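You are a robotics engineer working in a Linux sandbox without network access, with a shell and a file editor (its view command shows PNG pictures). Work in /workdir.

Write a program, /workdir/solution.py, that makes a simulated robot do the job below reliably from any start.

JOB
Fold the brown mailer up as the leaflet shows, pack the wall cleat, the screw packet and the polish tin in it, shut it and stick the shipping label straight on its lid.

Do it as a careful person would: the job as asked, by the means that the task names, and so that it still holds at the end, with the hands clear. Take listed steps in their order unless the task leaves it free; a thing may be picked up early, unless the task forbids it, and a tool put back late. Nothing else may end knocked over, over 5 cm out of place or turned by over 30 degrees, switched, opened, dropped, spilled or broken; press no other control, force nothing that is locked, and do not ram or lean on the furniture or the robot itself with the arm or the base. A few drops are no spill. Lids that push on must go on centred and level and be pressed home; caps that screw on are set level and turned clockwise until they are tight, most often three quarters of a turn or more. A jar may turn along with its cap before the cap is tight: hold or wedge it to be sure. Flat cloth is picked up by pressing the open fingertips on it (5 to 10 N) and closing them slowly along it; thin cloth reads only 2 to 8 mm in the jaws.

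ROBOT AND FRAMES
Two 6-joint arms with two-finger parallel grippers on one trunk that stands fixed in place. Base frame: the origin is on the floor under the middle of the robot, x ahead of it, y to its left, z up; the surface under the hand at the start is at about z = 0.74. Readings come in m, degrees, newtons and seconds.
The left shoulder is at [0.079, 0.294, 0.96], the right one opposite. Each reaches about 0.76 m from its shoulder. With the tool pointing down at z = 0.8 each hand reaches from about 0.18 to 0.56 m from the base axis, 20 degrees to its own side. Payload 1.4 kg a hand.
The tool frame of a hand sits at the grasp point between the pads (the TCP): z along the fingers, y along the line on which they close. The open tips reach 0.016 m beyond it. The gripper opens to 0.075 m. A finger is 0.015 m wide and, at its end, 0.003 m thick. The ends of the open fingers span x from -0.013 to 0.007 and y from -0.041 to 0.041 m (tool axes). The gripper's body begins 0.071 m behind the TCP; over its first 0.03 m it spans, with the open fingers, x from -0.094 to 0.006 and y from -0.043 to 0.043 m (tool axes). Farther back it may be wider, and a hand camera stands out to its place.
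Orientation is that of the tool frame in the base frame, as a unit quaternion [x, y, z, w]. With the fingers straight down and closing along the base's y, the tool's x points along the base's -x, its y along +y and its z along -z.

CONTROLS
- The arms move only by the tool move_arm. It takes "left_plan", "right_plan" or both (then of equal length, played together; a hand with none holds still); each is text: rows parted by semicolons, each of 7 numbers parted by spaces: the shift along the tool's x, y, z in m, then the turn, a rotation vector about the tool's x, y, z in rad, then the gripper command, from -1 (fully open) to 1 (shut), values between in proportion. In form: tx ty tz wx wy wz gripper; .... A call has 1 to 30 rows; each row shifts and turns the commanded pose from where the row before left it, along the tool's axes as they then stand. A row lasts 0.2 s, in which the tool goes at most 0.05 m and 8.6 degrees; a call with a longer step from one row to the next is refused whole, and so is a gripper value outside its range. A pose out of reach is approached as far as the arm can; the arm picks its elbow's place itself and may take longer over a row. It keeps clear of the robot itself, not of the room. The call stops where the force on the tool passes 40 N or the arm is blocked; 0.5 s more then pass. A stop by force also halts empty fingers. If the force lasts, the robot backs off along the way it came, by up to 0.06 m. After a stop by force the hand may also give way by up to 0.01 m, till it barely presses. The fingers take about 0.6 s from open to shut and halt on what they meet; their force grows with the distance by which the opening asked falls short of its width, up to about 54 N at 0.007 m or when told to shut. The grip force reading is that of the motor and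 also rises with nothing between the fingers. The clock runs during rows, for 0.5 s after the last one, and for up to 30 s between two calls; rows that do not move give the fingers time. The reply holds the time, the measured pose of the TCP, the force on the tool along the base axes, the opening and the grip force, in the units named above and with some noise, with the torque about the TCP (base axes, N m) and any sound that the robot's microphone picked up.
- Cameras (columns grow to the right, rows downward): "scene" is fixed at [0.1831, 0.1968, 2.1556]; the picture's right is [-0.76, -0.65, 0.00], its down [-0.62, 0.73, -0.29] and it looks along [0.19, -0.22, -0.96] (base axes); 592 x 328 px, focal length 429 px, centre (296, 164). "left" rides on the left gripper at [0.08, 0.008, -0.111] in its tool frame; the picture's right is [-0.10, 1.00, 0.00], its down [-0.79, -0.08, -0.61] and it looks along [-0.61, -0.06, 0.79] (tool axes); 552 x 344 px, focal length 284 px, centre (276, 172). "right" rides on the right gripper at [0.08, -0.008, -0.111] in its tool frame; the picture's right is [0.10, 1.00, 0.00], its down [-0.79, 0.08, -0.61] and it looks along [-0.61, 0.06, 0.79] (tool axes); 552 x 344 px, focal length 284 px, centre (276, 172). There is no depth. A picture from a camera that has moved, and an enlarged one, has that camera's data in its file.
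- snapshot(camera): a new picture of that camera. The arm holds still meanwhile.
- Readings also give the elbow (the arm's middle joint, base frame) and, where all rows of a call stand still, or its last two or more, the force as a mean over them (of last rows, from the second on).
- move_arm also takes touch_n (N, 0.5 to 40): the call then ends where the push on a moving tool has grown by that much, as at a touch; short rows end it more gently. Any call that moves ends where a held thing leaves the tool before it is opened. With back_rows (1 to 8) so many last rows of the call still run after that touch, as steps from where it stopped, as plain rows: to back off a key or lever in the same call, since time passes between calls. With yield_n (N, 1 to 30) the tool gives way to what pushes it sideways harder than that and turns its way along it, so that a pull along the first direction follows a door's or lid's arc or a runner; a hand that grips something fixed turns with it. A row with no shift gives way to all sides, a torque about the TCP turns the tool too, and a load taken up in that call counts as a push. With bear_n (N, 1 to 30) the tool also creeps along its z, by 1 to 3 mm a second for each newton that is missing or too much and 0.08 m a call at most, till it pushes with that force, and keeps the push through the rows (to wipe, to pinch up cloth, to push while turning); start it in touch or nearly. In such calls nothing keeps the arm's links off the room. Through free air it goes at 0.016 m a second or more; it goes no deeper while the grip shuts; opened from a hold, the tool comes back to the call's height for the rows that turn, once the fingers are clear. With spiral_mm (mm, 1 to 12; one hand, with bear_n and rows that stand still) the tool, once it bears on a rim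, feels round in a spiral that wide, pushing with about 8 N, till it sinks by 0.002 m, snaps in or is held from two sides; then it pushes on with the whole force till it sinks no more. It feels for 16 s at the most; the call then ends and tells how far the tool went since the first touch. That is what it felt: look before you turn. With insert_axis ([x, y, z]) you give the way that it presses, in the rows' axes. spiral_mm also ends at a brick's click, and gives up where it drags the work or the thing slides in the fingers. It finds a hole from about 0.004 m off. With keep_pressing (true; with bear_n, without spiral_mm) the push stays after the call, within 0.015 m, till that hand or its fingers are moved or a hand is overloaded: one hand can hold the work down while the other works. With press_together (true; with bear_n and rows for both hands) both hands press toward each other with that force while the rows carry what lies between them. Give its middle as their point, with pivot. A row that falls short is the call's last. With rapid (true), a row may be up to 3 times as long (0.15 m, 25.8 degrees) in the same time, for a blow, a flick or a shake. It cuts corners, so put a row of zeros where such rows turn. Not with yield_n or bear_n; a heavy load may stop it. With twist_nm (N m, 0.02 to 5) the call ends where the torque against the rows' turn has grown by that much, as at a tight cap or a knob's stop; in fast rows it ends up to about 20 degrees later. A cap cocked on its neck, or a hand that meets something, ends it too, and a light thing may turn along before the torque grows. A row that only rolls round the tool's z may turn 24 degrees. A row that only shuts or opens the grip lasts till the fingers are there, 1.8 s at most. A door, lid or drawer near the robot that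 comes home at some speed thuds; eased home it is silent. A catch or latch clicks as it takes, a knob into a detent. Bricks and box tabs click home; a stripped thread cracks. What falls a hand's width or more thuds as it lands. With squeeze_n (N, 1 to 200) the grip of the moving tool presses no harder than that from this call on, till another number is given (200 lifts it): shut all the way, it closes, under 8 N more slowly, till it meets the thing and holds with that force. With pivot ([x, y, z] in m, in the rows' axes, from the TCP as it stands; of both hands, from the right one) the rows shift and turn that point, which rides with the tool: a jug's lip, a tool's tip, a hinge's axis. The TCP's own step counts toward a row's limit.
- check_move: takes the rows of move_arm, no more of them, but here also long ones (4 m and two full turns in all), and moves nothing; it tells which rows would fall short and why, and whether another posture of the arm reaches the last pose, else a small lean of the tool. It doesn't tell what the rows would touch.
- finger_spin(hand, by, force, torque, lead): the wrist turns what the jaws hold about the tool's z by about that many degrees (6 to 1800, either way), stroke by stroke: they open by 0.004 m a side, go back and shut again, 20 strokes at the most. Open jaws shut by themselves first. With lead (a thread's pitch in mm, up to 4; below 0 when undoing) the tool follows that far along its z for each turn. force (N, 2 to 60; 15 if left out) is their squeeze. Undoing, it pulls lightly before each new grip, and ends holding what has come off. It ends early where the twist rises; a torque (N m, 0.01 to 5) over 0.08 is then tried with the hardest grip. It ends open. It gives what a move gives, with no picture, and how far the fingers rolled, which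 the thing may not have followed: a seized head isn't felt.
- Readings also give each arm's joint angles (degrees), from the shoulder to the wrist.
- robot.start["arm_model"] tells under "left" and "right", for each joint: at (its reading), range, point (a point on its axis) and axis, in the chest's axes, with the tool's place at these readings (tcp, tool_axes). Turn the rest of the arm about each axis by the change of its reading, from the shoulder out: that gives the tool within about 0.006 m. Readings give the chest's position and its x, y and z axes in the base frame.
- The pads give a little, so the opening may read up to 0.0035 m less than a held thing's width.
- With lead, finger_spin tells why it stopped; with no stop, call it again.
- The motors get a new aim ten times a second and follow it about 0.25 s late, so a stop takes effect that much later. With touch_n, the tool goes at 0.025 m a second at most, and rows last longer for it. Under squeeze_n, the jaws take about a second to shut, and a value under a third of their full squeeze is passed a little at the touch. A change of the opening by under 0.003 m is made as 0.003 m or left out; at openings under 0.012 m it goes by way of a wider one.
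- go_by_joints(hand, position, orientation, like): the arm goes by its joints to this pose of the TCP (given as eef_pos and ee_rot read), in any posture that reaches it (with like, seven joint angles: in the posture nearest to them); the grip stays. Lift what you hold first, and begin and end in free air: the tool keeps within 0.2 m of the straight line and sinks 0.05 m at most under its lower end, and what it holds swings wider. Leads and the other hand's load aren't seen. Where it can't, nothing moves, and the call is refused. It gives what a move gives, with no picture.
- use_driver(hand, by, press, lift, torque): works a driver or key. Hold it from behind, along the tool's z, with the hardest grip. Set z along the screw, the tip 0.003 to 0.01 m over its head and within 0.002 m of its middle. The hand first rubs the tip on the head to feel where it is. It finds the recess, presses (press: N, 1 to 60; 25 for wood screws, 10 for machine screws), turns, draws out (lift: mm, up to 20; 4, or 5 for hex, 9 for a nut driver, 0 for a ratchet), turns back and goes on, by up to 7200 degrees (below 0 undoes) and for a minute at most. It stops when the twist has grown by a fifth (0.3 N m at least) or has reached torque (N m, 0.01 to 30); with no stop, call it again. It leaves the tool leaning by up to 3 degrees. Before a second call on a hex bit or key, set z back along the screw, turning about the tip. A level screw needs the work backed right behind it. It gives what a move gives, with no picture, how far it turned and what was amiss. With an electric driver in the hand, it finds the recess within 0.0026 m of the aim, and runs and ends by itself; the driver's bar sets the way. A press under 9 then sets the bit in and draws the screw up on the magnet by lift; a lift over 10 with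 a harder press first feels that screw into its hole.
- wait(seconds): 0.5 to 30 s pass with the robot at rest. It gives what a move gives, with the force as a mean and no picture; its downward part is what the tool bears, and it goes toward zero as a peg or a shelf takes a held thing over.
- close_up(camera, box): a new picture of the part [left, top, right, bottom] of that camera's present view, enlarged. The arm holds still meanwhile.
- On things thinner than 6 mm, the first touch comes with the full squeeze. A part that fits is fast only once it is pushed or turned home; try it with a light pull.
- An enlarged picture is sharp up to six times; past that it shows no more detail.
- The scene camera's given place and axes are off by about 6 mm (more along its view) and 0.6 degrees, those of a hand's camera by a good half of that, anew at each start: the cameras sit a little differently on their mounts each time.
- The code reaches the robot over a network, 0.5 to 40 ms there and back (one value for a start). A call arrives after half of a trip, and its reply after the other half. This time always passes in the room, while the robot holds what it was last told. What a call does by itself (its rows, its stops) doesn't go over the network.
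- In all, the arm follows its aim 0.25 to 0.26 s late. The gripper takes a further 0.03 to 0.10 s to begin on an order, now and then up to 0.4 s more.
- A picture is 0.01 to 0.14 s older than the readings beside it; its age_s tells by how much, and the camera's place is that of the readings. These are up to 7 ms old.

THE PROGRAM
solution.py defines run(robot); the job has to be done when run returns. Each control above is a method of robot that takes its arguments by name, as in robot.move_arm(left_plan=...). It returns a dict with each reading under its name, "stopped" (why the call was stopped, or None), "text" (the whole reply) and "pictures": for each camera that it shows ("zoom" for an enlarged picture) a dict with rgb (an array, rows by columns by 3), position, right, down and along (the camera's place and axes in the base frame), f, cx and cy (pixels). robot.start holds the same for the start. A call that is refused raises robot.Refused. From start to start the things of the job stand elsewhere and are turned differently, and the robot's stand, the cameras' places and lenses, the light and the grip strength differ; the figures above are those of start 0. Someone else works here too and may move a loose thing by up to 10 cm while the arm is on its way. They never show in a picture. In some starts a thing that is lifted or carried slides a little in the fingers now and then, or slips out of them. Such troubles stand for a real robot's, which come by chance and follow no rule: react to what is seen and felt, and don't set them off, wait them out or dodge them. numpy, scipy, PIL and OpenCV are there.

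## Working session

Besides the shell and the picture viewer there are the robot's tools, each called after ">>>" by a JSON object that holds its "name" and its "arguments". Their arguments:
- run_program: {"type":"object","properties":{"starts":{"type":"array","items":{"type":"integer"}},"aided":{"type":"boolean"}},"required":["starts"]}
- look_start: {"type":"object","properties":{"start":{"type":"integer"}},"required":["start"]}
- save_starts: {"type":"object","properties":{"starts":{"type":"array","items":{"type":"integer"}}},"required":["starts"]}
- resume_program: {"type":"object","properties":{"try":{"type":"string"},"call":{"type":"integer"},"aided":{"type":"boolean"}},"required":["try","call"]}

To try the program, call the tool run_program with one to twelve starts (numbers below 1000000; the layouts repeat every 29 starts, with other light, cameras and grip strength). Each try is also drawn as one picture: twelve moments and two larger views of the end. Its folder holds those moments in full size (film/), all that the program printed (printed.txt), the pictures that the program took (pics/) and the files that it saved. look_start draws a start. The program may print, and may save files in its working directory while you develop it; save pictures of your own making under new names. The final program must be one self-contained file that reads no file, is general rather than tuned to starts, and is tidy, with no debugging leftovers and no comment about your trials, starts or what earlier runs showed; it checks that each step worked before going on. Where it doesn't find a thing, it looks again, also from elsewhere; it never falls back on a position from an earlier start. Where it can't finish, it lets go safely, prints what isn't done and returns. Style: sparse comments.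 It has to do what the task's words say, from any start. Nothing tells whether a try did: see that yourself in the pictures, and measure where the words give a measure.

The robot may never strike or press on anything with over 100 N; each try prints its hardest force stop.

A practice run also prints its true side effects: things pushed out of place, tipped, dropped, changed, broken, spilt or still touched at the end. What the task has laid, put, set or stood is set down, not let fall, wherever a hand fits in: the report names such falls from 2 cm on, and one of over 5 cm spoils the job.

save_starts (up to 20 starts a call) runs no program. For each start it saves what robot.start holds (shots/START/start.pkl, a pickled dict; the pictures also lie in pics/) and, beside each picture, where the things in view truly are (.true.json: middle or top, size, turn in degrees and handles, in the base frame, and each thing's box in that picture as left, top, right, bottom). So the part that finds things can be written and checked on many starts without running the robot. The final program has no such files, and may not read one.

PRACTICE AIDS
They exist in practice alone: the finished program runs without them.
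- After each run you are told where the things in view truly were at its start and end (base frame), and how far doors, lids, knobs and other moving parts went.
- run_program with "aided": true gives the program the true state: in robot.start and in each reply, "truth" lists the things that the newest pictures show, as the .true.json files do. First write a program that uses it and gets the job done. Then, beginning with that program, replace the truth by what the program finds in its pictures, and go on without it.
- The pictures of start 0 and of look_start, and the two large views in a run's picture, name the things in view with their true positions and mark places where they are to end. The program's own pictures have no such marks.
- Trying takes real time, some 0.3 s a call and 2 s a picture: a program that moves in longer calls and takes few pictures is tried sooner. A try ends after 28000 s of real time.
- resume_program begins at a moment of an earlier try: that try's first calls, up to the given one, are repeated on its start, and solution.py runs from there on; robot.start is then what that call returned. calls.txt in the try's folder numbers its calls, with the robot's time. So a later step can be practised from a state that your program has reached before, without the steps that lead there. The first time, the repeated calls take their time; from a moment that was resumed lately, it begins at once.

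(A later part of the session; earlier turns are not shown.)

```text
truly, parts that move: brown mailer right outer wall turns from 90 (shut) to 0 (open) degrees: 0 at the start, 0 to 90.4 on the way, 89.7 at the end; brown mailer right wall top turns from 90 (shut) to 0 (open) degrees: 0 at the start, 0 to 98.2 on the way, 81.1 at the end; brown mailer front wall turns from 90 (shut) to 0 (open) degrees: 0 at the start, 0 to 147.4 on the way, 89.4 at the end; brown mailer back wall turns from 90 (shut) to 0 (open) degrees: -0 at the start, -0 to 92 on the way, 91 at the end; brown mailer right front ear turns from 90 (shut) to 0 (open) degrees: -0 at the start, -29.2 to 172 on the way, 89.6 at the end; brown mailer right back ear turns from 90 (shut) to 0 (open) degrees: 0 at the start, 0 to 172 on the way, 89.6 at the end; brown mailer right inner wall turns from 90 (shut) to 0 (open) degrees: 0 at the start, 0 to 108.4 on the way, 98.3 at the end; brown mailer left outer wall turns from 90 (shut) to 0 (open) degrees: 0 at the start, -0.3 to 90.4 on the way, 89.7 at the end
DONE 555

start 378: the program ran to its end; ended at 870 s after 487 calls; force stops 0; side effects: none; picture: runs/096_start378/film.png
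truly, at the start (base frame, m): brown mailer middle [0.402, 0.041, 0.741], turned -125.0 degrees; wall cleat middle [0.414, 0.364, 0.748], turned 1.0 degrees; brown mailer inside top [0.405, 0.038, 0.743], turned -125.0 degrees; screw packet middle [0.501, 0.396, 0.748], turned -149.0 degrees; polish tin middle [0.586, 0.308, 0.748], turned 84.0 degrees; shipping label middle [0.479, -0.401, 0.815], turned -53.0 degrees; label feeder middle [0.505, -0.381, 0.777], turned -53.0 degrees; brown mailer right inner wall middle [0.279, -0.134, 0.741], turned to 0.0 degrees (shut 90.0, open 0.0); brown mailer right wall top middle [0.301, -0.104, 0.741], turned to 0.0 degrees (shut 90.0, open 0.0); brown mailer right back ear middle [0.408, -0.122, 0.741], turned to 0.0 degrees (shut 90.0, open 0.0); brown mailer right lid wing middle [0.497, -0.17, 0.741], turned to 0.0 degrees (shut 90.0, open 0.0); brown mailer right outer wall middle [0.322, -0.072, 0.741], turned to 0.0 degrees (shut 90.0, open 0.0); fence lock lever middle [0.64, 0.56, 0.935], turned to -0.0 degrees (shut 0.0, open 75.0); brown mailer left front ear middle [0.395, 0.203, 0.741], turned to -0.0 degrees (shut 90.0, open 0.0); brown mailer right front ear middle [0.246, -0.009, 0.741], turned to -0.0 degrees (shut 90.0, open 0.0)
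truly, at the end (base frame, m): shipping label middle [0.437, -0.023, 0.81], turned -48.0 degrees; brown mailer left wall top middle [0.366, 0.071, 0.811], turned to 77.8 degrees (shut 90.0, open 0.0); label feeder middle [0.505, -0.381, 0.777], turned -53.0 degrees; brown mailer left outer wall middle [0.364, 0.073, 0.776], turned to 89.7 degrees (shut 90.0, open 0.0); brown mailer left inner wall middle [0.369, 0.068, 0.778], turned to 101.5 degrees (shut 90.0, open 0.0); brown mailer left lid wing middle [0.373, 0.064, 0.782], turned to 92.4 degrees (shut 90.0, open 0.0); brown mailer right front ear middle [0.467, -0.106, 0.775], turned to 89.6 degrees (shut 90.0, open 0.0); brown mailer front wall middle [0.38, -0.048, 0.776], turned to 89.4 degrees (shut 90.0, open 0.0); brown mailer tuck flap middle [0.383, -0.046, 0.775], turned to 88.6 degrees (shut 90.0, open 0.0); brown mailer right wall top middle [0.495, -0.083, 0.811], turned to 80.5 degrees (shut 90.0, open 0.0); brown mailer right lid wing middle [0.489, -0.075, 0.782], turned to 92.7 degrees (shut 90.0, open 0.0); brown mailer right inner wall middle [0.493, -0.08, 0.778], turned to 98.8 degrees (shut 90.0, open 0.0); brown mailer right outer wall middle [0.497, -0.085, 0.776], turned to 89.7 degrees (shut 90.0, open 0.0); brown mailer lid middle [0.431, -0.006, 0.808], turned to 91.1 degrees (shut 90.0, open 0.0); brown mailer back wall middle [0.48, 0.036, 0.776], turned to 91.0 degrees (shut 90.0, open 0.0); fence lock lever middle [0.64, 0.56, 0.935], turned to -0.0 degrees (shut 0.0, open 75.0)
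truly, parts that move: brown mailer right inner wall turns from 90 (shut) to 0 (open) degrees: 0 at the start, 0 to 109.2 on the way, 98.8 at the end; brown mailer right wall top turns from 90 (shut) to 0 (open) degrees: 0 at the start, 0 to 98.2 on the way, 80.5 at the end; brown mailer right back ear turns from 90 (shut) to 0 (open) degrees: 0 at the start, -0.1 to 172 on the way, 89.6 at the end; brown mailer right lid wing turns from 90 (shut) to 0 (open) degrees: 0 at the start, 0 to 172 on the way, 92.7 at the end; brown mailer right outer wall turns from 90 (shut) to 0 (open) degrees: 0 at the start, 0 to 90.4 on the way, 89.7 at the end; fence lock lever turns from 0 (shut) to 75 (open) degrees: -0 at the start, -0 to -0 on the way, -0 at the end; brown mailer left front ear turns from 90 (shut) to 0 (open) degrees: -0 at the start, -8 to 172 on the way, 89.6 at the end; brown mailer right front ear turns from 90 (shut) to 0 (open) degrees: -0 at the start, -8 to 172 on the way, 89.6 at the end
DONE 487

start 380: the program ran to its end; ended at 895 s after 528 calls; force stops 0; side effects: none; picture: runs/096_start380/film.png
truly, at the start (base frame, m): brown mailer middle [0.435, -0.114, 0.741], turned -63.0 degrees; wall cleat middle [0.419, 0.179, 0.748], turned -112.0 degrees; brown mailer inside top [0.438, -0.112, 0.743], turned -63.0 degrees; screw packet middle [0.418, 0.289, 0.748], turned 111.0 degrees; polish tin middle [0.552, 0.193, 0.748], turned 167.0 degrees; shipping label middle [0.434, -0.47, 0.815], turned -103.0 degrees; brown mailer left inner wall middle [0.337, 0.076, 0.741], turned to 0.0 degrees (shut 90.0, open 0.0); brown mailer left wall top middle [0.354, 0.043, 0.741], turned to 0.0 degrees (shut 90.0, open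 0.0); brown mailer left back ear middle [0.463, 0.047, 0.741], turned to 0.0 degrees (shut 90.0, open 0.0); brown mailer left outer wall middle [0.372, 0.009, 0.741], turned to 0.0 degrees (shut 90.0, open 0.0); label feeder middle [0.466, -0.477, 0.777], turned -103.0 degrees; brown mailer left lid wing middle [0.558, 0.082, 0.741], turned to 0.0 degrees (shut 90.0, open 0.0); brown mailer left front ear middle [0.288, -0.044, 0.741], turned to -0.0 degrees (shut 90.0, open 0.0); brown mailer right front ear middle [0.406, -0.274, 0.741], turned to -0.0 degrees (shut 90.0, open 0.0); brown mailer back wall middle [0.524, -0.068, 0.741], turned to -0.0 degrees (shut 90.0, open 0.0); brown mailer front wall middle [0.346, -0.159, 0.741], turned to 0.0 degrees (shut 90.0, open 0.0)
truly, at the end (base frame, m): brown mailer middle [0.379, 0.002, 0.741], turned -88.0 degrees; shipping label middle [0.378, -0.02, 0.81], turned -87.0 degrees; brown mailer left wall top middle [0.375, 0.102, 0.811], turned to 79.9 degrees (shut 90.0, open 0.0); brown mailer right wall top middle [0.383, -0.098, 0.811], turned to 81.0 degrees (shut 90.0, open 0.0); brown mailer left outer wall middle [0.375, 0.105, 0.776], turned to 89.7 degrees (shut 90.0, open 0.0); brown mailer left inner wall middle [0.375, 0.098, 0.778], turned to 99.4 degrees (shut 90.0, open 0.0); brown mailer left lid wing middle [0.376, 0.093, 0.782], turned to 91.4 degrees (shut 90.0, open 0.0); brown mailer right outer wall middle [0.383, -0.101, 0.776], turned to 89.7 degrees (shut 90.0, open 0.0); brown mailer right inner wall middle [0.383, -0.094, 0.778], turned to 98.4 degrees (shut 90.0, open 0.0); brown mailer right lid wing middle [0.383, -0.089, 0.782], turned to 92.4 degrees (shut 90.0, open 0.0); label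 feeder middle [0.466, -0.477, 0.777], turned -103.0 degrees; brown mailer lid middle [0.379, 0.002, 0.808], turned to 90.9 degrees (shut 90.0, open 0.0); brown mailer front wall middle [0.313, -0.001, 0.776], turned to 89.4 degrees (shut 90.0, open 0.0); brown mailer tuck flap middle [0.316, 0.0, 0.775], turned to 88.8 degrees (shut 90.0, open 0.0); brown mailer back wall middle [0.444, 0.004, 0.776], turned to 91.0 degrees (shut 90.0, open 0.0); fence lock lever middle [0.69, 0.46, 0.935], turned to -0.0 degrees (shut 0.0, open 75.0)
truly, parts that move: brown mailer left inner wall turns from 90 (shut) to 0 (open) degrees: 0 at the start, 0 to 111.9 on the way, 99.4 at the end; brown mailer left wall top turns from 90 (shut) to 0 (open) degrees: 0 at the start, 0 to 98 on the way, 79.9 at the end; brown mailer left back ear turns from 90 (shut) to 0 (open) degrees: 0 at the start, 0 to 172 on the way, 89.6 at the end; brown mailer left outer wall turns from 90 (shut) to 0 (open) degrees: 0 at the start, 0 to 90.4 on the way, 89.7 at the end; brown mailer left lid wing turns from 90 (shut) to 0 (open) degrees: 0 at the start, 0 to 172 on the way, 91.4 at the end; brown mailer left front ear turns from 90 (shut) to 0 (open) degrees: -0 at the start, -17.5 to 172 on the way, 89.6 at the end; brown mailer right front ear turns from 90 (shut) to 0 (open) degrees: -0 at the start, -17.5 to 172 on the way, 89.6 at the end; brown mailer back wall turns from 90 (shut) to 0 (open) degrees: -0 at the start, -0 to 92 on the way, 91 at the end
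DONE 528

start 381: the program ran to its end; ended at 942 s after 527 calls; force stops 1, the hardest at 44 N; side effects: none; picture: runs/096_start381/film.png
truly, at the start (base frame, m): brown mailer middle [0.292, -0.035, 0.741], turned -84.0 degrees; wall cleat middle [0.231, 0.339, 0.748], turned 93.0 degrees; brown mailer inside top [0.296, -0.034, 0.743], turned -84.0 degrees; screw packet middle [0.437, 0.225, 0.748], turned 112.0 degrees; polish tin middle [0.393, 0.343, 0.748], turned -48.0 degrees; shipping label middle [0.402, -0.331, 0.815], turned -116.0 degrees; brown mailer front wall middle [0.193, -0.045, 0.741], turned to 0.0 degrees (shut 90.0, open 0.0); brown mailer back wall middle [0.392, -0.025, 0.741], turned to -0.0 degrees (shut 90.0, open 0.0); brown mailer right outer wall middle [0.306, -0.172, 0.741], turned to 0.0 degrees (shut 90.0, open 0.0); brown mailer left outer wall middle [0.278, 0.102, 0.741], turned to 0.0 degrees (shut 90.0, open 0.0); brown mailer right front ear middle [0.207, -0.174, 0.741], turned to -0.0 degrees (shut 90.0, open 0.0); brown mailer left front ear middle [0.181, 0.084, 0.741], turned to -0.0 degrees (shut 90.0, open 0.0); brown mailer right wall top middle [0.31, -0.21, 0.741], turned to 0.0 degrees (shut 90.0, open 0.0); brown mailer right back ear middle [0.404, -0.154, 0.741], turned to 0.0 degrees (shut 90.0, open 0.0); brown mailer left back ear middle [0.377, 0.104, 0.741], turned to 0.0 degrees (shut 90.0, open 0.0); brown mailer left wall top middle [0.274, 0.14, 0.741], turned to 0.0 degrees (shut 90.0, open 0.0)
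truly, at the end (base frame, m): brown mailer middle [0.37, 0.017, 0.741], turned -85.0 degrees; shipping label middle [0.376, -0.006, 0.81], turned -84.0 degrees; label feeder middle [0.432, -0.345, 0.777], turned -116.0 degrees; brown mailer left wall top middle [0.361, 0.117, 0.811], turned to 80.4 degrees (shut 90.0, open 0.0); brown mailer left outer wall middle [0.36, 0.12, 0.776], turned to 89.7 degrees (shut 90.0, open 0.0); brown mailer left inner wall middle [0.361, 0.113, 0.778], turned to 98.9 degrees (shut 90.0, open 0.0); brown mailer left lid wing middle [0.362, 0.108, 0.782], turned to 92.1 degrees (shut 90.0, open 0.0); brown mailer right wall top middle [0.379, -0.082, 0.811], turned to 80.1 degrees (shut 90.0, open 0.0); brown mailer right front ear middle [0.343, -0.086, 0.775], turned to 89.6 degrees (shut 90.0, open 0.0); brown mailer right outer wall middle [0.38, -0.086, 0.776], turned to 89.7 degrees (shut 90.0, open 0.0); brown mailer right inner wall middle [0.379, -0.079, 0.778], turned to 99.2 degrees (shut 90.0, open 0.0); brown mailer right lid wing middle [0.379, -0.073, 0.782], turned to 92.4 degrees (shut 90.0, open 0.0); fence lock lever middle [0.54, 0.51, 0.935], turned to -0.0 degrees (shut 0.0, open 75.0); brown mailer lid middle [0.37, 0.017, 0.808], turned to 91.0 degrees (shut 90.0, open 0.0); brown mailer front wall middle [0.304, 0.011, 0.776], turned to 89.4 degrees (shut 90.0, open 0.0); brown mailer tuck flap middle [0.307, 0.011, 0.775], turned to 88.7 degrees (shut 90.0, open 0.0)
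truly, parts that move: brown mailer front wall turns from 90 (shut) to 0 (open) degrees: 0 at the start, 0 to 146.8 on the way, 89.4 at the end; brown mailer back wall turns from 90 (shut) to 0 (open) degrees: -0 at the start, -0.2 to 91.1 on the way, 91 at the end; brown mailer right outer wall turns from 90 (shut) to 0 (open) degrees: 0 at the start, 0 to 90.4 on the way, 89.7 at the end; brown mailer left outer wall turns from 90 (shut) to 0 (open) degrees: 0 at the start, 0 to 90.4 on the way, 89.7 at the end; brown mailer right front ear turns from 90 (shut) to 0 (open) degrees: -0 at the start, -27.9 to 172 on the way, 89.6 at the end; brown mailer left front ear turns from 90 (shut) to 0 (open) degrees: -0 at the start, -27.9 to 172 on the way, 89.6 at the end; brown mailer right wall top turns from 90 (shut) to 0 (open) degrees: 0 at the start, 0 to 98.1 on the way, 80.1 at the end; brown mailer right back ear turns from 90 (shut) to 0 (open) degrees: 0 at the start, 0 to 172 on the way, 89.6 at the end
DONE 527

start 384: the program ran to its end; ended at 644 s after 405 calls; force stops 1, the hardest at 52 N; side effects: none; picture: runs/096_start384/film.png
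truly, at the start (base frame, m): brown mailer middle [0.376, -0.009, 0.741], turned -108.0 degrees; wall cleat middle [0.611, 0.212, 0.748], turned 127.0 degrees; brown mailer inside top [0.38, -0.01, 0.743], turned -108.0 degrees; screw packet middle [0.474, 0.35, 0.748], turned 19.0 degrees; polish tin middle [0.328, 0.372, 0.748], turned 16.0 degrees; shipping label middle [0.447, -0.383, 0.815], turned -107.0 degrees; brown mailer right outer wall middle [0.333, -0.14, 0.741], turned to 0.0 degrees (shut 90.0, open 0.0); brown mailer right front ear middle [0.242, -0.101, 0.741], turned to -0.0 degrees (shut 90.0, open 0.0); brown mailer right wall top middle [0.321, -0.176, 0.741], turned to 0.0 degrees (shut 90.0, open 0.0); brown mailer front wall middle [0.281, 0.022, 0.741], turned to 0.0 degrees (shut 90.0, open 0.0); brown mailer right inner wall middle [0.31, -0.212, 0.741], turned to 0.0 degrees (shut 90.0, open 0.0); brown mailer right back ear middle [0.43, -0.163, 0.741], turned to 0.0 degrees (shut 90.0, open 0.0); brown mailer back wall middle [0.471, -0.04, 0.741], turned to -0.0 degrees (shut 90.0, open 0.0); brown mailer left front ear middle [0.323, 0.145, 0.741], turned to -0.0 degrees (shut 90.0, open 0.0); brown mailer left outer wall middle [0.419, 0.122, 0.741], turned to 0.0 degrees (shut 90.0, open 0.0); brown mailer right lid wing middle [0.529, -0.183, 0.741], turned to 0.0 degrees (shut 90.0, open 0.0)
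truly, at the end (base frame, m): brown mailer middle [0.331, -0.057, 0.742], turned -78.0 degrees; wall cleat middle [0.36, 0.307, 0.748], turned 91.0 degrees; brown mailer inside top [0.335, -0.056, 0.743], turned -78.0 degrees; screw packet middle [0.474, 0.35, 0.748], turned 19.0 degrees; polish tin middle [0.328, 0.372, 0.748], turned 16.0 degrees; shipping label middle [0.447, -0.383, 0.815], turned -107.0 degrees; brown mailer right front ear middle [0.299, -0.167, 0.784], turned to 87.7 degrees (shut 90.0, open 0.0); brown mailer right inner wall middle [0.376, -0.265, 0.742], turned to -0.0 degrees (shut 90.0, open 0.0); brown mailer right wall top middle [0.368, -0.229, 0.742], turned to -0.4 degrees (shut 90.0, open 0.0); brown mailer right outer wall middle [0.36, -0.192, 0.742], turned to 0.2 degrees (shut 90.0, open 0.0); brown mailer left inner wall middle [0.3, 0.089, 0.805], turned to 76.2 degrees (shut 90.0, open 0.0); brown mailer left wall top middle [0.296, 0.107, 0.775], turned to 23.4 degrees (shut 90.0, open 0.0); label feeder middle [0.479, -0.392, 0.777], turned -107.0 degrees; brown mailer right back ear middle [0.424, -0.138, 0.785], turned to 91.4 degrees (shut 90.0, open 0.0); brown mailer front wall middle [0.252, -0.074, 0.772], turned to 63.2 degrees (shut 90.0, open 0.0); brown mailer left outer wall middle [0.303, 0.075, 0.757], turned to 26.5 degrees (shut 90.0, open 0.0)
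truly, parts that move: brown mailer right outer wall turns from 90 (shut) to 0 (open) degrees: 0 at the start, 0 to 8.1 on the way, 0.2 at the end; brown mailer right front ear turns from 90 (shut) to 0 (open) degrees: -0 at the start, -0 to 172 on the way, 87.7 at the end; brown mailer right wall top turns from 90 (shut) to 0 (open) degrees: 0 at the start, -0.4 to 0 on the way, -0.4 at the end; brown mailer front wall turns from 90 (shut) to 0 (open) degrees: 0 at the start, 0 to 124.1 on the way, 63.2 at the end; brown mailer right inner wall turns from 90 (shut) to 0 (open) degrees: 0 at the start, 0 to 0.1 on the way, -0 at the end; brown mailer right back ear turns from 90 (shut) to 0 (open) degrees: 0 at the start, 0 to 172 on the way, 91.4 at the end; brown mailer back wall turns from 90 (shut) to 0 (open) degrees: -0 at the start, -0.1 to 92 on the way, 38.3 at the end; brown mailer left front ear turns from 90 (shut) to 0 (open) degrees: -0 at the start, -0 to 172 on the way, 89.4 at the end
FAILED fold_sides 402 Trouble('the side walls do not get rolled in')

start 387: the program ran to its end; ended at 1036 s after 585 calls; force stops 0; side effects: none; picture: runs/096_start387/film.png
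truly, at the start (base frame, m): brown mailer middle [0.388, 0.006, 0.741], turned -122.0 degrees; wall cleat middle [0.347, 0.298, 0.748], turned 88.0 degrees; brown mailer inside top [0.391, 0.004, 0.743], turned -122.0 degrees; screw packet middle [0.644, 0.171, 0.748], turned -167.0 degrees; polish tin middle [0.584, 0.317, 0.748], turned -95.0 degrees; shipping label middle [0.418, -0.39, 0.815], turned -94.0 degrees; brown mailer right outer wall middle [0.315, -0.111, 0.741], turned to 0.0 degrees (shut 90.0, open 0.0); brown mailer right wall top middle [0.295, -0.143, 0.741], turned to 0.0 degrees (shut 90.0, open 0.0); brown mailer right inner wall middle [0.275, -0.175, 0.741], turned to 0.0 degrees (shut 90.0, open 0.0); brown mailer right back ear middle [0.403, -0.156, 0.741], turned to 0.0 degrees (shut 90.0, open 0.0); brown mailer right front ear middle [0.235, -0.052, 0.741], turned to -0.0 degrees (shut 90.0, open 0.0); brown mailer left front ear middle [0.372, 0.168, 0.741], turned to -0.0 degrees (shut 90.0, open 0.0); brown mailer back wall middle [0.473, -0.047, 0.741], turned to -0.0 degrees (shut 90.0, open 0.0); brown mailer front wall middle [0.303, 0.059, 0.741], turned to 0.0 degrees (shut 90.0, open 0.0); brown mailer right lid wing middle [0.495, -0.199, 0.741], turned to 0.0 degrees (shut 90.0, open 0.0); brown mailer left outer wall middle [0.46, 0.123, 0.741], turned to 0.0 degrees (shut 90.0, open 0.0)
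truly, at the end (base frame, m): brown mailer middle [0.381, -0.004, 0.741], turned -88.0 degrees; shipping label middle [0.38, -0.022, 0.81], turned -86.0 degrees; label feeder middle [0.451, -0.392, 0.777], turned -94.0 degrees; brown mailer right wall top middle [0.385, -0.104, 0.811], turned to 81.1 degrees (shut 90.0, open 0.0); brown mailer left wall top middle [0.377, 0.096, 0.811], turned to 78.3 degrees (shut 90.0, open 0.0); brown mailer right front ear middle [0.349, -0.105, 0.775], turned to 89.6 degrees (shut 90.0, open 0.0); brown mailer left front ear middle [0.341, 0.095, 0.775], turned to 89.6 degrees (shut 90.0, open 0.0); brown mailer right outer wall middle [0.385, -0.107, 0.776], turned to 89.7 degrees (shut 90.0, open 0.0); brown mailer left outer wall middle [0.377, 0.1, 0.776], turned to 89.7 degrees (shut 90.0, open 0.0); brown mailer right inner wall middle [0.385, -0.1, 0.778], turned to 98.2 degrees (shut 90.0, open 0.0); brown mailer right lid wing middle [0.385, -0.095, 0.782], turned to 91.4 degrees (shut 90.0, open 0.0); brown mailer left inner wall middle [0.377, 0.093, 0.778], turned to 100.9 degrees (shut 90.0, open 0.0); brown mailer left lid wing middle [0.378, 0.087, 0.782], turned to 92.9 degrees (shut 90.0, open 0.0); brown mailer lid middle [0.381, -0.004, 0.808], turned to 90.9 degrees (shut 90.0, open 0.0); brown mailer front wall middle [0.315, -0.006, 0.776], turned to 89.3 degrees (shut 90.0, open 0.0); brown mailer tuck flap middle [0.318, -0.006, 0.775], turned to 88.7 degrees (shut 90.0, open 0.0)
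truly, parts that move: brown mailer right outer wall turns from 90 (shut) to 0 (open) degrees: 0 at the start, 0 to 90.4 on the way, 89.7 at the end; brown mailer right wall top turns from 90 (shut) to 0 (open) degrees: 0 at the start, 0 to 98 on the way, 81.1 at the end; brown mailer right inner wall turns from 90 (shut) to 0 (open) degrees: 0 at the start, 0 to 108 on the way, 98.2 at the end; brown mailer right back ear turns from 90 (shut) to 0 (open) degrees: 0 at the start, 0 to 172 on the way, 89.6 at the end; brown mailer right front ear turns from 90 (shut) to 0 (open) degrees: -0 at the start, -39.8 to 172 on the way, 89.6 at the end; brown mailer left front ear turns from 90 (shut) to 0 (open) degrees: -0 at the start, -39.8 to 172 on the way, 89.6 at the end; brown mailer back wall turns from 90 (shut) to 0 (open) degrees: -0 at the start, -0 to 92 on the way, 91 at the end; brown mailer front wall turns from 90 (shut) to 0 (open) degrees: 0 at the start, 0 to 149.9 on the way, 89.3 at the end
DONE 585

start 390: the program ran to its end; ended at 1166 s after 645 calls; force stops 2, the hardest at 40 N; side effects: none; picture: runs/096_start390/film.png
truly, at the start (base frame, m): brown mailer middle [0.372, -0.091, 0.741], turned -102.0 degrees; wall cleat middle [0.335, 0.272, 0.748], turned -50.0 degrees; brown mailer inside top [0.376, -0.092, 0.743], turned -102.0 degrees; screw packet middle [0.613, 0.127, 0.748], turned 154.0 degrees; polish tin middle [0.507, 0.255, 0.748], turned -177.0 degrees; shipping label middle [0.498, -0.425, 0.815], turned -74.0 degrees; brown mailer right outer wall middle [0.343, -0.225, 0.741], turned to 0.0 degrees (shut 90.0, open 0.0); brown mailer left front ear middle [0.304, 0.057, 0.741], turned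 to -0.0 degrees (shut 90.0, open 0.0); brown mailer right wall top middle [0.334, -0.262, 0.741], turned to 0.0 degrees (shut 90.0, open 0.0); brown mailer right front ear middle [0.248, -0.196, 0.741], turned to -0.0 degrees (shut 90.0, open 0.0); brown mailer right back ear middle [0.441, -0.238, 0.741], turned to 0.0 degrees (shut 90.0, open 0.0); brown mailer left wall top middle [0.41, 0.081, 0.741], turned to 0.0 degrees (shut 90.0, open 0.0); brown mailer left inner wall middle [0.418, 0.117, 0.741], turned to 0.0 degrees (shut 90.0, open 0.0); brown mailer right inner wall middle [0.326, -0.299, 0.741], turned to 0.0 degrees (shut 90.0, open 0.0); brown mailer left outer wall middle [0.402, 0.044, 0.741], turned to 0.0 degrees (shut 90.0, open 0.0); brown mailer front wall middle [0.275, -0.069, 0.741], turned to 0.0 degrees (shut 90.0, open 0.0)
truly, at the end (base frame, m): brown mailer middle [0.37, -0.002, 0.741], turned -87.0 degrees; shipping label middle [0.373, -0.023, 0.81], turned -86.0 degrees; brown mailer left wall top middle [0.365, 0.098, 0.811], turned to 80.1 degrees (shut 90.0, open 0.0); brown mailer right wall top middle [0.374, -0.103, 0.811], turned to 81.1 degrees (shut 90.0, open 0.0); brown mailer right front ear middle [0.338, -0.104, 0.775], turned to 89.6 degrees (shut 90.0, open 0.0); brown mailer left front ear middle [0.329, 0.096, 0.775], turned to 89.6 degrees (shut 90.0, open 0.0); brown mailer left outer wall middle [0.365, 0.101, 0.776], turned to 89.7 degrees (shut 90.0, open 0.0); brown mailer right outer wall middle [0.375, -0.106, 0.776], turned to 89.7 degrees (shut 90.0, open 0.0); brown mailer left inner wall middle [0.365, 0.094, 0.778], turned to 99.2 degrees (shut 90.0, open 0.0); brown mailer left lid wing middle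 [0.366, 0.089, 0.782], turned to 91.6 degrees (shut 90.0, open 0.0); brown mailer right inner wall middle [0.374, -0.099, 0.778], turned to 98.3 degrees (shut 90.0, open 0.0); brown mailer right lid wing middle [0.374, -0.093, 0.782], turned to 92.7 degrees (shut 90.0, open 0.0); label feeder middle [0.53, -0.416, 0.777], turned -74.0 degrees; brown mailer lid middle [0.37, -0.002, 0.808], turned to 91.0 degrees (shut 90.0, open 0.0); brown mailer front wall middle [0.304, -0.006, 0.776], turned to 89.3 degrees (shut 90.0, open 0.0); brown mailer tuck flap middle [0.307, -0.005, 0.775], turned to 88.6 degrees (shut 90.0, open 0.0)
truly, parts that move: brown mailer right outer wall turns from 90 (shut) to 0 (open) degrees: 0 at the start, 0 to 90.4 on the way, 89.7 at the end; brown mailer left front ear turns from 90 (shut) to 0 (open) degrees: -0 at the start, -28 to 172 on the way, 89.6 at the end; brown mailer right wall top turns from 90 (shut) to 0 (open) degrees: 0 at the start, -0.3 to 98.2 on the way, 81.1 at the end; brown mailer right front ear turns from 90 (shut) to 0 (open) degrees: -0 at the start, -28 to 172 on the way, 89.6 at the end; brown mailer right back ear turns from 90 (shut) to 0 (open) degrees: 0 at the start, 0 to 172 on the way, 89.6 at the end; brown mailer left wall top turns from 90 (shut) to 0 (open) degrees: 0 at the start, -0.2 to 97.7 on the way, 80.1 at the end; brown mailer left inner wall turns from 90 (shut) to 0 (open) degrees: 0 at the start, 0 to 106.2 on the way, 99.2 at the end; brown mailer right inner wall turns from 90 (shut) to 0 (open) degrees: 0 at the start, 0 to 110.4 on the way, 98.3 at the end
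DONE 645

start 392: the program ran to its end; ended at 1040 s after 593 calls; force stops 0; side effects: none; picture: runs/096_start392/film.png
truly, at the start (base frame, m): brown mailer middle [0.439, -0.01, 0.741], turned 156.0 degrees; wall cleat middle [0.308, 0.269, 0.748], turned -11.0 degrees; brown mailer inside top [0.437, -0.014, 0.743], turned 156.0 degrees; screw packet middle [0.612, 0.212, 0.748], turned 112.0 degrees; polish tin middle [0.477, 0.208, 0.748], turned -41.0 degrees; shipping label middle [0.397, -0.412, 0.815], turned -88.0 degrees; brown mailer right front ear middle [0.362, 0.133, 0.741], turned to -0.0 degrees (shut 90.0, open 0.0); brown mailer right wall top middle [0.279, 0.063, 0.741], turned to -0.0 degrees (shut 90.0, open 0.0); brown mailer right outer wall middle [0.313, 0.047, 0.741], turned to -0.0 degrees (shut 90.0, open 0.0); brown mailer right inner wall middle [0.245, 0.078, 0.741], turned to -0.0 degrees (shut 90.0, open 0.0); brown mailer right lid wing middle [0.249, -0.143, 0.741], turned to 0.0 degrees (shut 90.0, open 0.0); brown mailer front wall middle [0.48, 0.081, 0.741], turned to 0.0 degrees (shut 90.0, open 0.0); brown mailer right back ear middle [0.28, -0.046, 0.741], turned to 0.0 degrees (shut 90.0, open 0.0); brown mailer back wall middle [0.397, -0.101, 0.741], turned to -0.0 degrees (shut 90.0, open 0.0); brown mailer lid middle [0.357, -0.191, 0.741], turned to -0.0 degrees (shut 90.0, open 0.0); brown mailer tuck flap middle [0.317, -0.277, 0.741], turned to -0.0 degrees (shut 90.0, open 0.0)
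truly, at the end (base frame, m): brown mailer middle [0.383, 0.006, 0.741], turned -91.0 degrees; shipping label middle [0.384, -0.014, 0.81], turned -90.0 degrees; label feeder middle [0.43, -0.411, 0.777], turned -88.0 degrees; brown mailer left wall top middle [0.384, 0.106, 0.811], turned to 79.3 degrees (shut 90.0, open 0.0); brown mailer right wall top middle [0.382, -0.095, 0.811], turned to 81.2 degrees (shut 90.0, open 0.0); brown mailer left front ear middle [0.347, 0.106, 0.775], turned to 89.6 degrees (shut 90.0, open 0.0); brown mailer left outer wall middle [0.384, 0.109, 0.776], turned to 89.7 degrees (shut 90.0, open 0.0); brown mailer left inner wall middle [0.384, 0.102, 0.778], turned to 100.0 degrees (shut 90.0, open 0.0); brown mailer left lid wing middle [0.384, 0.096, 0.782], turned to 92.6 degrees (shut 90.0, open 0.0); brown mailer right outer wall middle [0.382, -0.098, 0.776], turned to 89.7 degrees (shut 90.0, open 0.0); brown mailer right inner wall middle [0.382, -0.091, 0.778], turned to 98.2 degrees (shut 90.0, open 0.0); brown mailer right lid wing middle [0.382, -0.085, 0.782], turned to 93.8 degrees (shut 90.0, open 0.0); brown mailer lid middle [0.383, 0.006, 0.808], turned to 90.9 degrees (shut 90.0, open 0.0); brown mailer front wall middle [0.317, 0.006, 0.776], turned to 89.3 degrees (shut 90.0, open 0.0); brown mailer tuck flap middle [0.32, 0.006, 0.775], turned to 88.8 degrees (shut 90.0, open 0.0); fence lock lever middle [0.64, 0.46, 0.935], turned to -0.0 degrees (shut 0.0, open 75.0)
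truly, parts that move: brown mailer right front ear turns from 90 (shut) to 0 (open) degrees: -0 at the start, -9 to 172 on the way, 89.6 at the end; brown mailer right wall top turns from 90 (shut) to 0 (open) degrees: -0 at the start, -0.2 to 98.1 on the way, 81.2 at the end; brown mailer right outer wall turns from 90 (shut) to 0 (open) degrees: -0 at the start, -0 to 90.4 on the way, 89.7 at the end; brown mailer right inner wall turns from 90 (shut) to 0 (open) degrees: -0 at the start, -0 to 108.7 on the way, 98.2 at the end; brown mailer right lid wing turns from 90 (shut) to 0 (open) degrees: 0 at the start, 0 to 172 on the way, 93.8 at the end; brown mailer front wall turns from 90 (shut) to 0 (open) degrees: 0 at the start, 0 to 139.4 on the way, 89.3 at the end; brown mailer right back ear turns from 90 (shut) to 0 (open) degrees: 0 at the start, 0 to 172 on the way, 89.6 at the end; brown mailer back wall turns from 90 (shut) to 0 (open) degrees: -0 at the start, -0.1 to 92 on the way, 91 at the end
DONE 593

start 394: the program ran to its end; ended at 974 s after 566 calls; force stops 1, the hardest at 40 N; side effects: none; picture: runs/096_start394/film.png
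truly, at the start (base frame, m): brown mailer middle [0.441, -0.206, 0.741], turned -98.0 degrees; wall cleat middle [0.414, 0.129, 0.748], turned 72.0 degrees; brown mailer inside top [0.445, -0.207, 0.743], turned -98.0 degrees; screw packet middle [0.63, -0.005, 0.748], turned -118.0 degrees; polish tin middle [0.658, 0.185, 0.748], turned -47.0 degrees; shipping label middle [0.451, -0.588, 0.815], turned -101.0 degrees; brown mailer right front ear middle [0.325, -0.321, 0.741], turned to -0.0 degrees (shut 90.0, open 0.0); brown mailer right inner wall middle [0.411, -0.417, 0.741], turned to 0.0 degrees (shut 90.0, open 0.0); brown mailer right wall top middle [0.416, -0.381, 0.741], turned to 0.0 degrees (shut 90.0, open 0.0); label feeder middle [0.483, -0.594, 0.777], turned -101.0 degrees; brown mailer right outer wall middle [0.421, -0.343, 0.741], turned to 0.0 degrees (shut 90.0, open 0.0); fence lock lever middle [0.69, 0.36, 0.935], turned to -0.0 degrees (shut 0.0, open 75.0); brown mailer front wall middle [0.342, -0.192, 0.741], turned to 0.0 degrees (shut 90.0, open 0.0); brown mailer right back ear middle [0.52, -0.349, 0.741], turned to 0.0 degrees (shut 90.0, open 0.0)
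truly, at the end (base frame, m): brown mailer middle [0.374, -0.014, 0.741], turned -88.0 degrees; shipping label middle [0.376, -0.035, 0.81], turned -87.0 degrees; brown mailer right wall top middle [0.377, -0.114, 0.811], turned to 81.7 degrees (shut 90.0, open 0.0); brown mailer left wall top middle [0.371, 0.086, 0.811], turned to 79.8 degrees (shut 90.0, open 0.0); brown mailer right outer wall middle [0.377, -0.117, 0.776], turned to 89.7 degrees (shut 90.0, open 0.0); brown mailer right inner wall middle [0.377, -0.11, 0.777], turned to 97.6 degrees (shut 90.0, open 0.0); brown mailer right lid wing middle [0.377, -0.105, 0.782], turned to 92.2 degrees (shut 90.0, open 0.0); brown mailer left front ear middle [0.335, 0.085, 0.775], turned to 89.6 degrees (shut 90.0, open 0.0); brown mailer left outer wall middle [0.371, 0.089, 0.776], turned to 89.7 degrees (shut 90.0, open 0.0); brown mailer left inner wall middle [0.371, 0.082, 0.778], turned to 99.5 degrees (shut 90.0, open 0.0); brown mailer left lid wing middle [0.372, 0.077, 0.782], turned to 92.6 degrees (shut 90.0, open 0.0); brown mailer lid middle [0.375, -0.014, 0.808], turned to 91.0 degrees (shut 90.0, open 0.0); brown mailer front wall middle [0.308, -0.016, 0.776], turned to 89.4 degrees (shut 90.0, open 0.0); brown mailer tuck flap middle [0.311, -0.016, 0.775], turned to 88.7 degrees (shut 90.0, open 0.0); label feeder middle [0.483, -0.594, 0.777], turned -101.0 degrees; brown mailer back wall middle [0.439, -0.012, 0.776], turned to 91.0 degrees (shut 90.0, open 0.0)
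truly, parts that move: brown mailer right front ear turns from 90 (shut) to 0 (open) degrees: -0 at the start, -14.6 to 172 on the way, 89.6 at the end; brown mailer right inner wall turns from 90 (shut) to 0 (open) degrees: 0 at the start, 0 to 108.7 on the way, 97.6 at the end; brown mailer right wall top turns from 90 (shut) to 0 (open) degrees: 0 at the start, -0.4 to 98.1 on the way, 81.7 at the end; brown mailer right outer wall turns from 90 (shut) to 0 (open) degrees: 0 at the start, 0 to 90.4 on the way, 89.7 at the end; fence lock lever turns from 0 (shut) to 75 (open) degrees: -0 at the start, -0 to -0 on the way, -0 at the end; brown mailer front wall turns from 90 (shut) to 0 (open) degrees: 0 at the start, -0.2 to 142 on the way, 89.4 at the end; brown mailer right back ear turns from 90 (shut) to 0 (open) degrees: 0 at the start, 0 to 172 on the way, 89.6 at the end; brown mailer left front ear turns from 90 (shut) to 0 (open) degrees: -0 at the start, -14.6 to 172 on the way, 89.6 at the end
DONE 566

start 399: the program ran to its end; ended at 1010 s after 578 calls; force stops 0; side effects: none; picture: runs/096_start399/film.png
truly, at the start (base frame, m): brown mailer middle [0.515, -0.178, 0.741], turned -14.0 degrees; wall cleat middle [0.331, 0.3, 0.748], turned -175.0 degrees; brown mailer inside top [0.516, -0.174, 0.743], turned -14.0 degrees; screw packet middle [0.587, 0.233, 0.748], turned -179.0 degrees; polish tin middle [0.481, 0.326, 0.748], turned -159.0 degrees; shipping label middle [0.34, -0.44, 0.815], turned -67.0 degrees; brown mailer left lid wing middle [0.451, 0.045, 0.741], turned to 0.0 degrees (shut 90.0, open 0.0); brown mailer left inner wall middle [0.309, -0.125, 0.741], turned to 0.0 degrees (shut 90.0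, open 0.0); brown mailer left wall top middle [0.345, -0.134, 0.741], turned to 0.0 degrees (shut 90.0, open 0.0); brown mailer left back ear middle [0.414, -0.05, 0.741], turned to 0.0 degrees (shut 90.0, open 0.0); brown mailer left outer wall middle [0.382, -0.143, 0.741], turned to 0.0 degrees (shut 90.0, open 0.0); brown mailer left front ear middle [0.365, -0.241, 0.741], turned to -0.0 degrees (shut 90.0, open 0.0); brown mailer lid middle [0.565, 0.015, 0.741], turned to 0.0 degrees (shut 90.0, open 0.0); brown mailer tuck flap middle [0.588, 0.106, 0.741], turned to -0.0 degrees (shut 90.0, open 0.0); brown mailer front wall middle [0.491, -0.274, 0.741], turned to 0.0 degrees (shut 90.0, open 0.0); brown mailer back wall middle [0.54, -0.081, 0.741], turned to -0.0 degrees (shut 90.0, open 0.0)
truly, at the end (base frame, m): brown mailer middle [0.428, 0.001, 0.741], turned -50.0 degrees; shipping label middle [0.441, -0.015, 0.81], turned -50.0 degrees; label feeder middle [0.37, -0.427, 0.777], turned -67.0 degrees; brown mailer left wall top middle [0.365, 0.078, 0.811], turned to 79.9 degrees (shut 90.0, open 0.0); brown mailer left outer wall middle [0.362, 0.08, 0.776], turned to 89.7 degrees (shut 90.0, open 0.0); brown mailer left inner wall middle [0.367, 0.075, 0.778], turned to 99.4 degrees (shut 90.0, open 0.0); brown mailer left lid wing middle [0.371, 0.071, 0.782], turned to 92.7 degrees (shut 90.0, open 0.0); brown mailer right front ear middle [0.464, -0.1, 0.775], turned to 89.6 degrees (shut 90.0, open 0.0); brown mailer front wall middle [0.378, -0.041, 0.776], turned to 89.4 degrees (shut 90.0, open 0.0); brown mailer tuck flap middle [0.38, -0.039, 0.775], turned to 88.6 degrees (shut 90.0, open 0.0); brown mailer right wall top middle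 [0.492, -0.077, 0.811], turned to 80.2 degrees (shut 90.0, open 0.0); brown mailer right lid wing middle [0.486, -0.069, 0.782], turned to 92.3 degrees (shut 90.0, open 0.0); brown mailer right outer wall middle [0.494, -0.079, 0.776], turned to 89.7 degrees (shut 90.0, open 0.0); brown mailer right inner wall middle [0.49, -0.074, 0.778], turned to 99.1 degrees (shut 90.0, open 0.0); brown mailer lid middle [0.429, 0.001, 0.808], turned to 91.1 degrees (shut 90.0, open 0.0); brown mailer back wall middle [0.478, 0.042, 0.776], turned to 91.0 degrees (shut 90.0, open 0.0)
truly, parts that move: brown mailer left lid wing turns from 90 (shut) to 0 (open) degrees: 0 at the start, -0.6 to 172 on the way, 92.7 at the end; brown mailer left inner wall turns from 90 (shut) to 0 (open) degrees: 0 at the start, 0 to 110.6 on the way, 99.4 at the end; brown mailer left wall top turns from 90 (shut) to 0 (open) degrees: 0 at the start, -0.1 to 96 on the way, 79.9 at the end; brown mailer left back ear turns from 90 (shut) to 0 (open) degrees: 0 at the start, 0 to 172 on the way, 89.6 at the end; brown mailer left outer wall turns from 90 (shut) to 0 (open) degrees: 0 at the start, -0.5 to 90.4 on the way, 89.7 at the end; brown mailer left front ear turns from 90 (shut) to 0 (open) degrees: -0 at the start, -16 to 172 on the way, 89.6 at the end; brown mailer lid turns from 90 (shut) to 0 (open) degrees: 0 at the start, -53.1 to 91.1 on the way, 91.1 at the end; brown mailer tuck flap turns from 90 (shut) to 0 (open) degrees: -0 at the start, -0.6 to 138.8 on the way, 88.6 at the end
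DONE 578
```

```bash
cd /workdir; cat tools/show.sh; grep -n "CK 6" runs/096_start379/log.txt; sed -n '/CK 6/,$p' runs/096_start379/log.txt | cut -c1-190 | head -70
```

```text
#!/bin/bash
# show.sh run [grep pattern]
grep -v '^ *File\|^    \|\^^\|sight \|^Traceback' runs/$1*/log.txt | grep -E "${2:-.}" | cut -c1-${3:-210}
213:CK 6 431 t 671.0
CK 6 431 t 671.0
[435]   lag [-4.4  0.2 -0. ]
[436]   lag [-3.   0.3 -0. ]
[442] seen [377.9  -3.2] -88.5 0.38 lid=1 | (378 -2 -89 0) Linner=99 Louter=90 Ltop=80 Rfe=90 Rinner=99 Router=90 Rtop=80
[445]   held r [ 55.5  69.1 219.5] [-5.3 -1.6  0.1] w2.1 
[447]   behind l [141.8  92.5 141.4] [1.4 1.2 1.7] w19.8 
[448]   90 l [111.8  58.6 141.3] [ 6.3  3.5 -0.9] w52.3 
[449]   150 l [ 65.4  53.  139. ] [-4.6  3.2  0. ] w21.6 
[450]   shut l [ 65.3  62.2 139.2] [-4.6  1.4  0.5] w6.0 
[452]   free l [161.7  48.5 177.7] [-1.  -0.8 -1.9] w56.0 
[459] seen [376.4  -4.4] -87.9 0.42 lid=10 | (376 -4 -88 0) Linner=99 Lwing=92 Louter=90 Ltop=80 Rfe=90 Rinner=99 Router=90 Rtop=80
[462]   held l [ 55.   41.1 214.7] [0.2 0.7 1.4] w0.0 
Looking again, as the left hand has not got the lid
[468] seen [376.3  -4.5] -87.8 0.38 lid=9 | (376 -4 -88 0) Linner=99 Lwing=92 Louter=90 Ltop=80 Rfe=90 Rinner=99 Router=90 Rtop=80
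[471]   held l [ 55.3  43.  215.1] [-2.2  1.   0.5] w0.0 
Looking again, as the left hand has not got the lid
[477] seen [376.6  -4.3] -88.0 0.37 lid=9 | (377 -3 -88 0) Linner=99 Lwing=92 Louter=90 Ltop=80 Rfe=90 Rinner=99 Router=90 Rtop=80
[480]   held l [ 53.2  42.4 214.6] [-0.9  0.8  1.1] w0.0 
Looking again, as the left hand has not got the lid
[486] seen [377.   -3.8] -88.3 0.32 lid=10 | (377 -3 -88 0) Linner=99 Lwing=92 Louter=90 Ltop=80 Rbe=90 Rfe=90 Rinner=99 Rtop=80
[489]   held l [ 53.9  44.  217.2] [0.1 0.9 1.9] w0.0 
Looking again, as the left hand has not got the lid
[495] seen [377.8  -4.1] -88.7 0.39 lid=10 | (378 -3 -89 0) Linner=99 Lwing=92 Louter=90 Ltop=80 Rfe=90 Rinner=99 Router=90 Rtop=80
Traceback (most recent call last):
  File "solution.py", line 2638, in dev_run
    try: step(job)
         ~~~~^^^^^
  File "solution.py", line 2498, in fold_lid
    self.pinch_flat(f'{hand} wing', crease_wing, hand, ['lid'])
    ~~~~~~~~~~~~~~~^^^^^^^^^^^^^^^^^^^^^^^^^^^^^^^^^^^^^^^^^^^^
  File "solution.py", line 2345, in pinch_flat
    raise Trouble(f'the {name} does not get folded')
<run_path>.Trouble: the right wing does not get folded

(378 -3 -89 0) Linner=99 Lwing=92 Louter=90 Ltop=80 Rbe=90 Rfe=90 Rinner=99 Router=90 Rtop=80
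```

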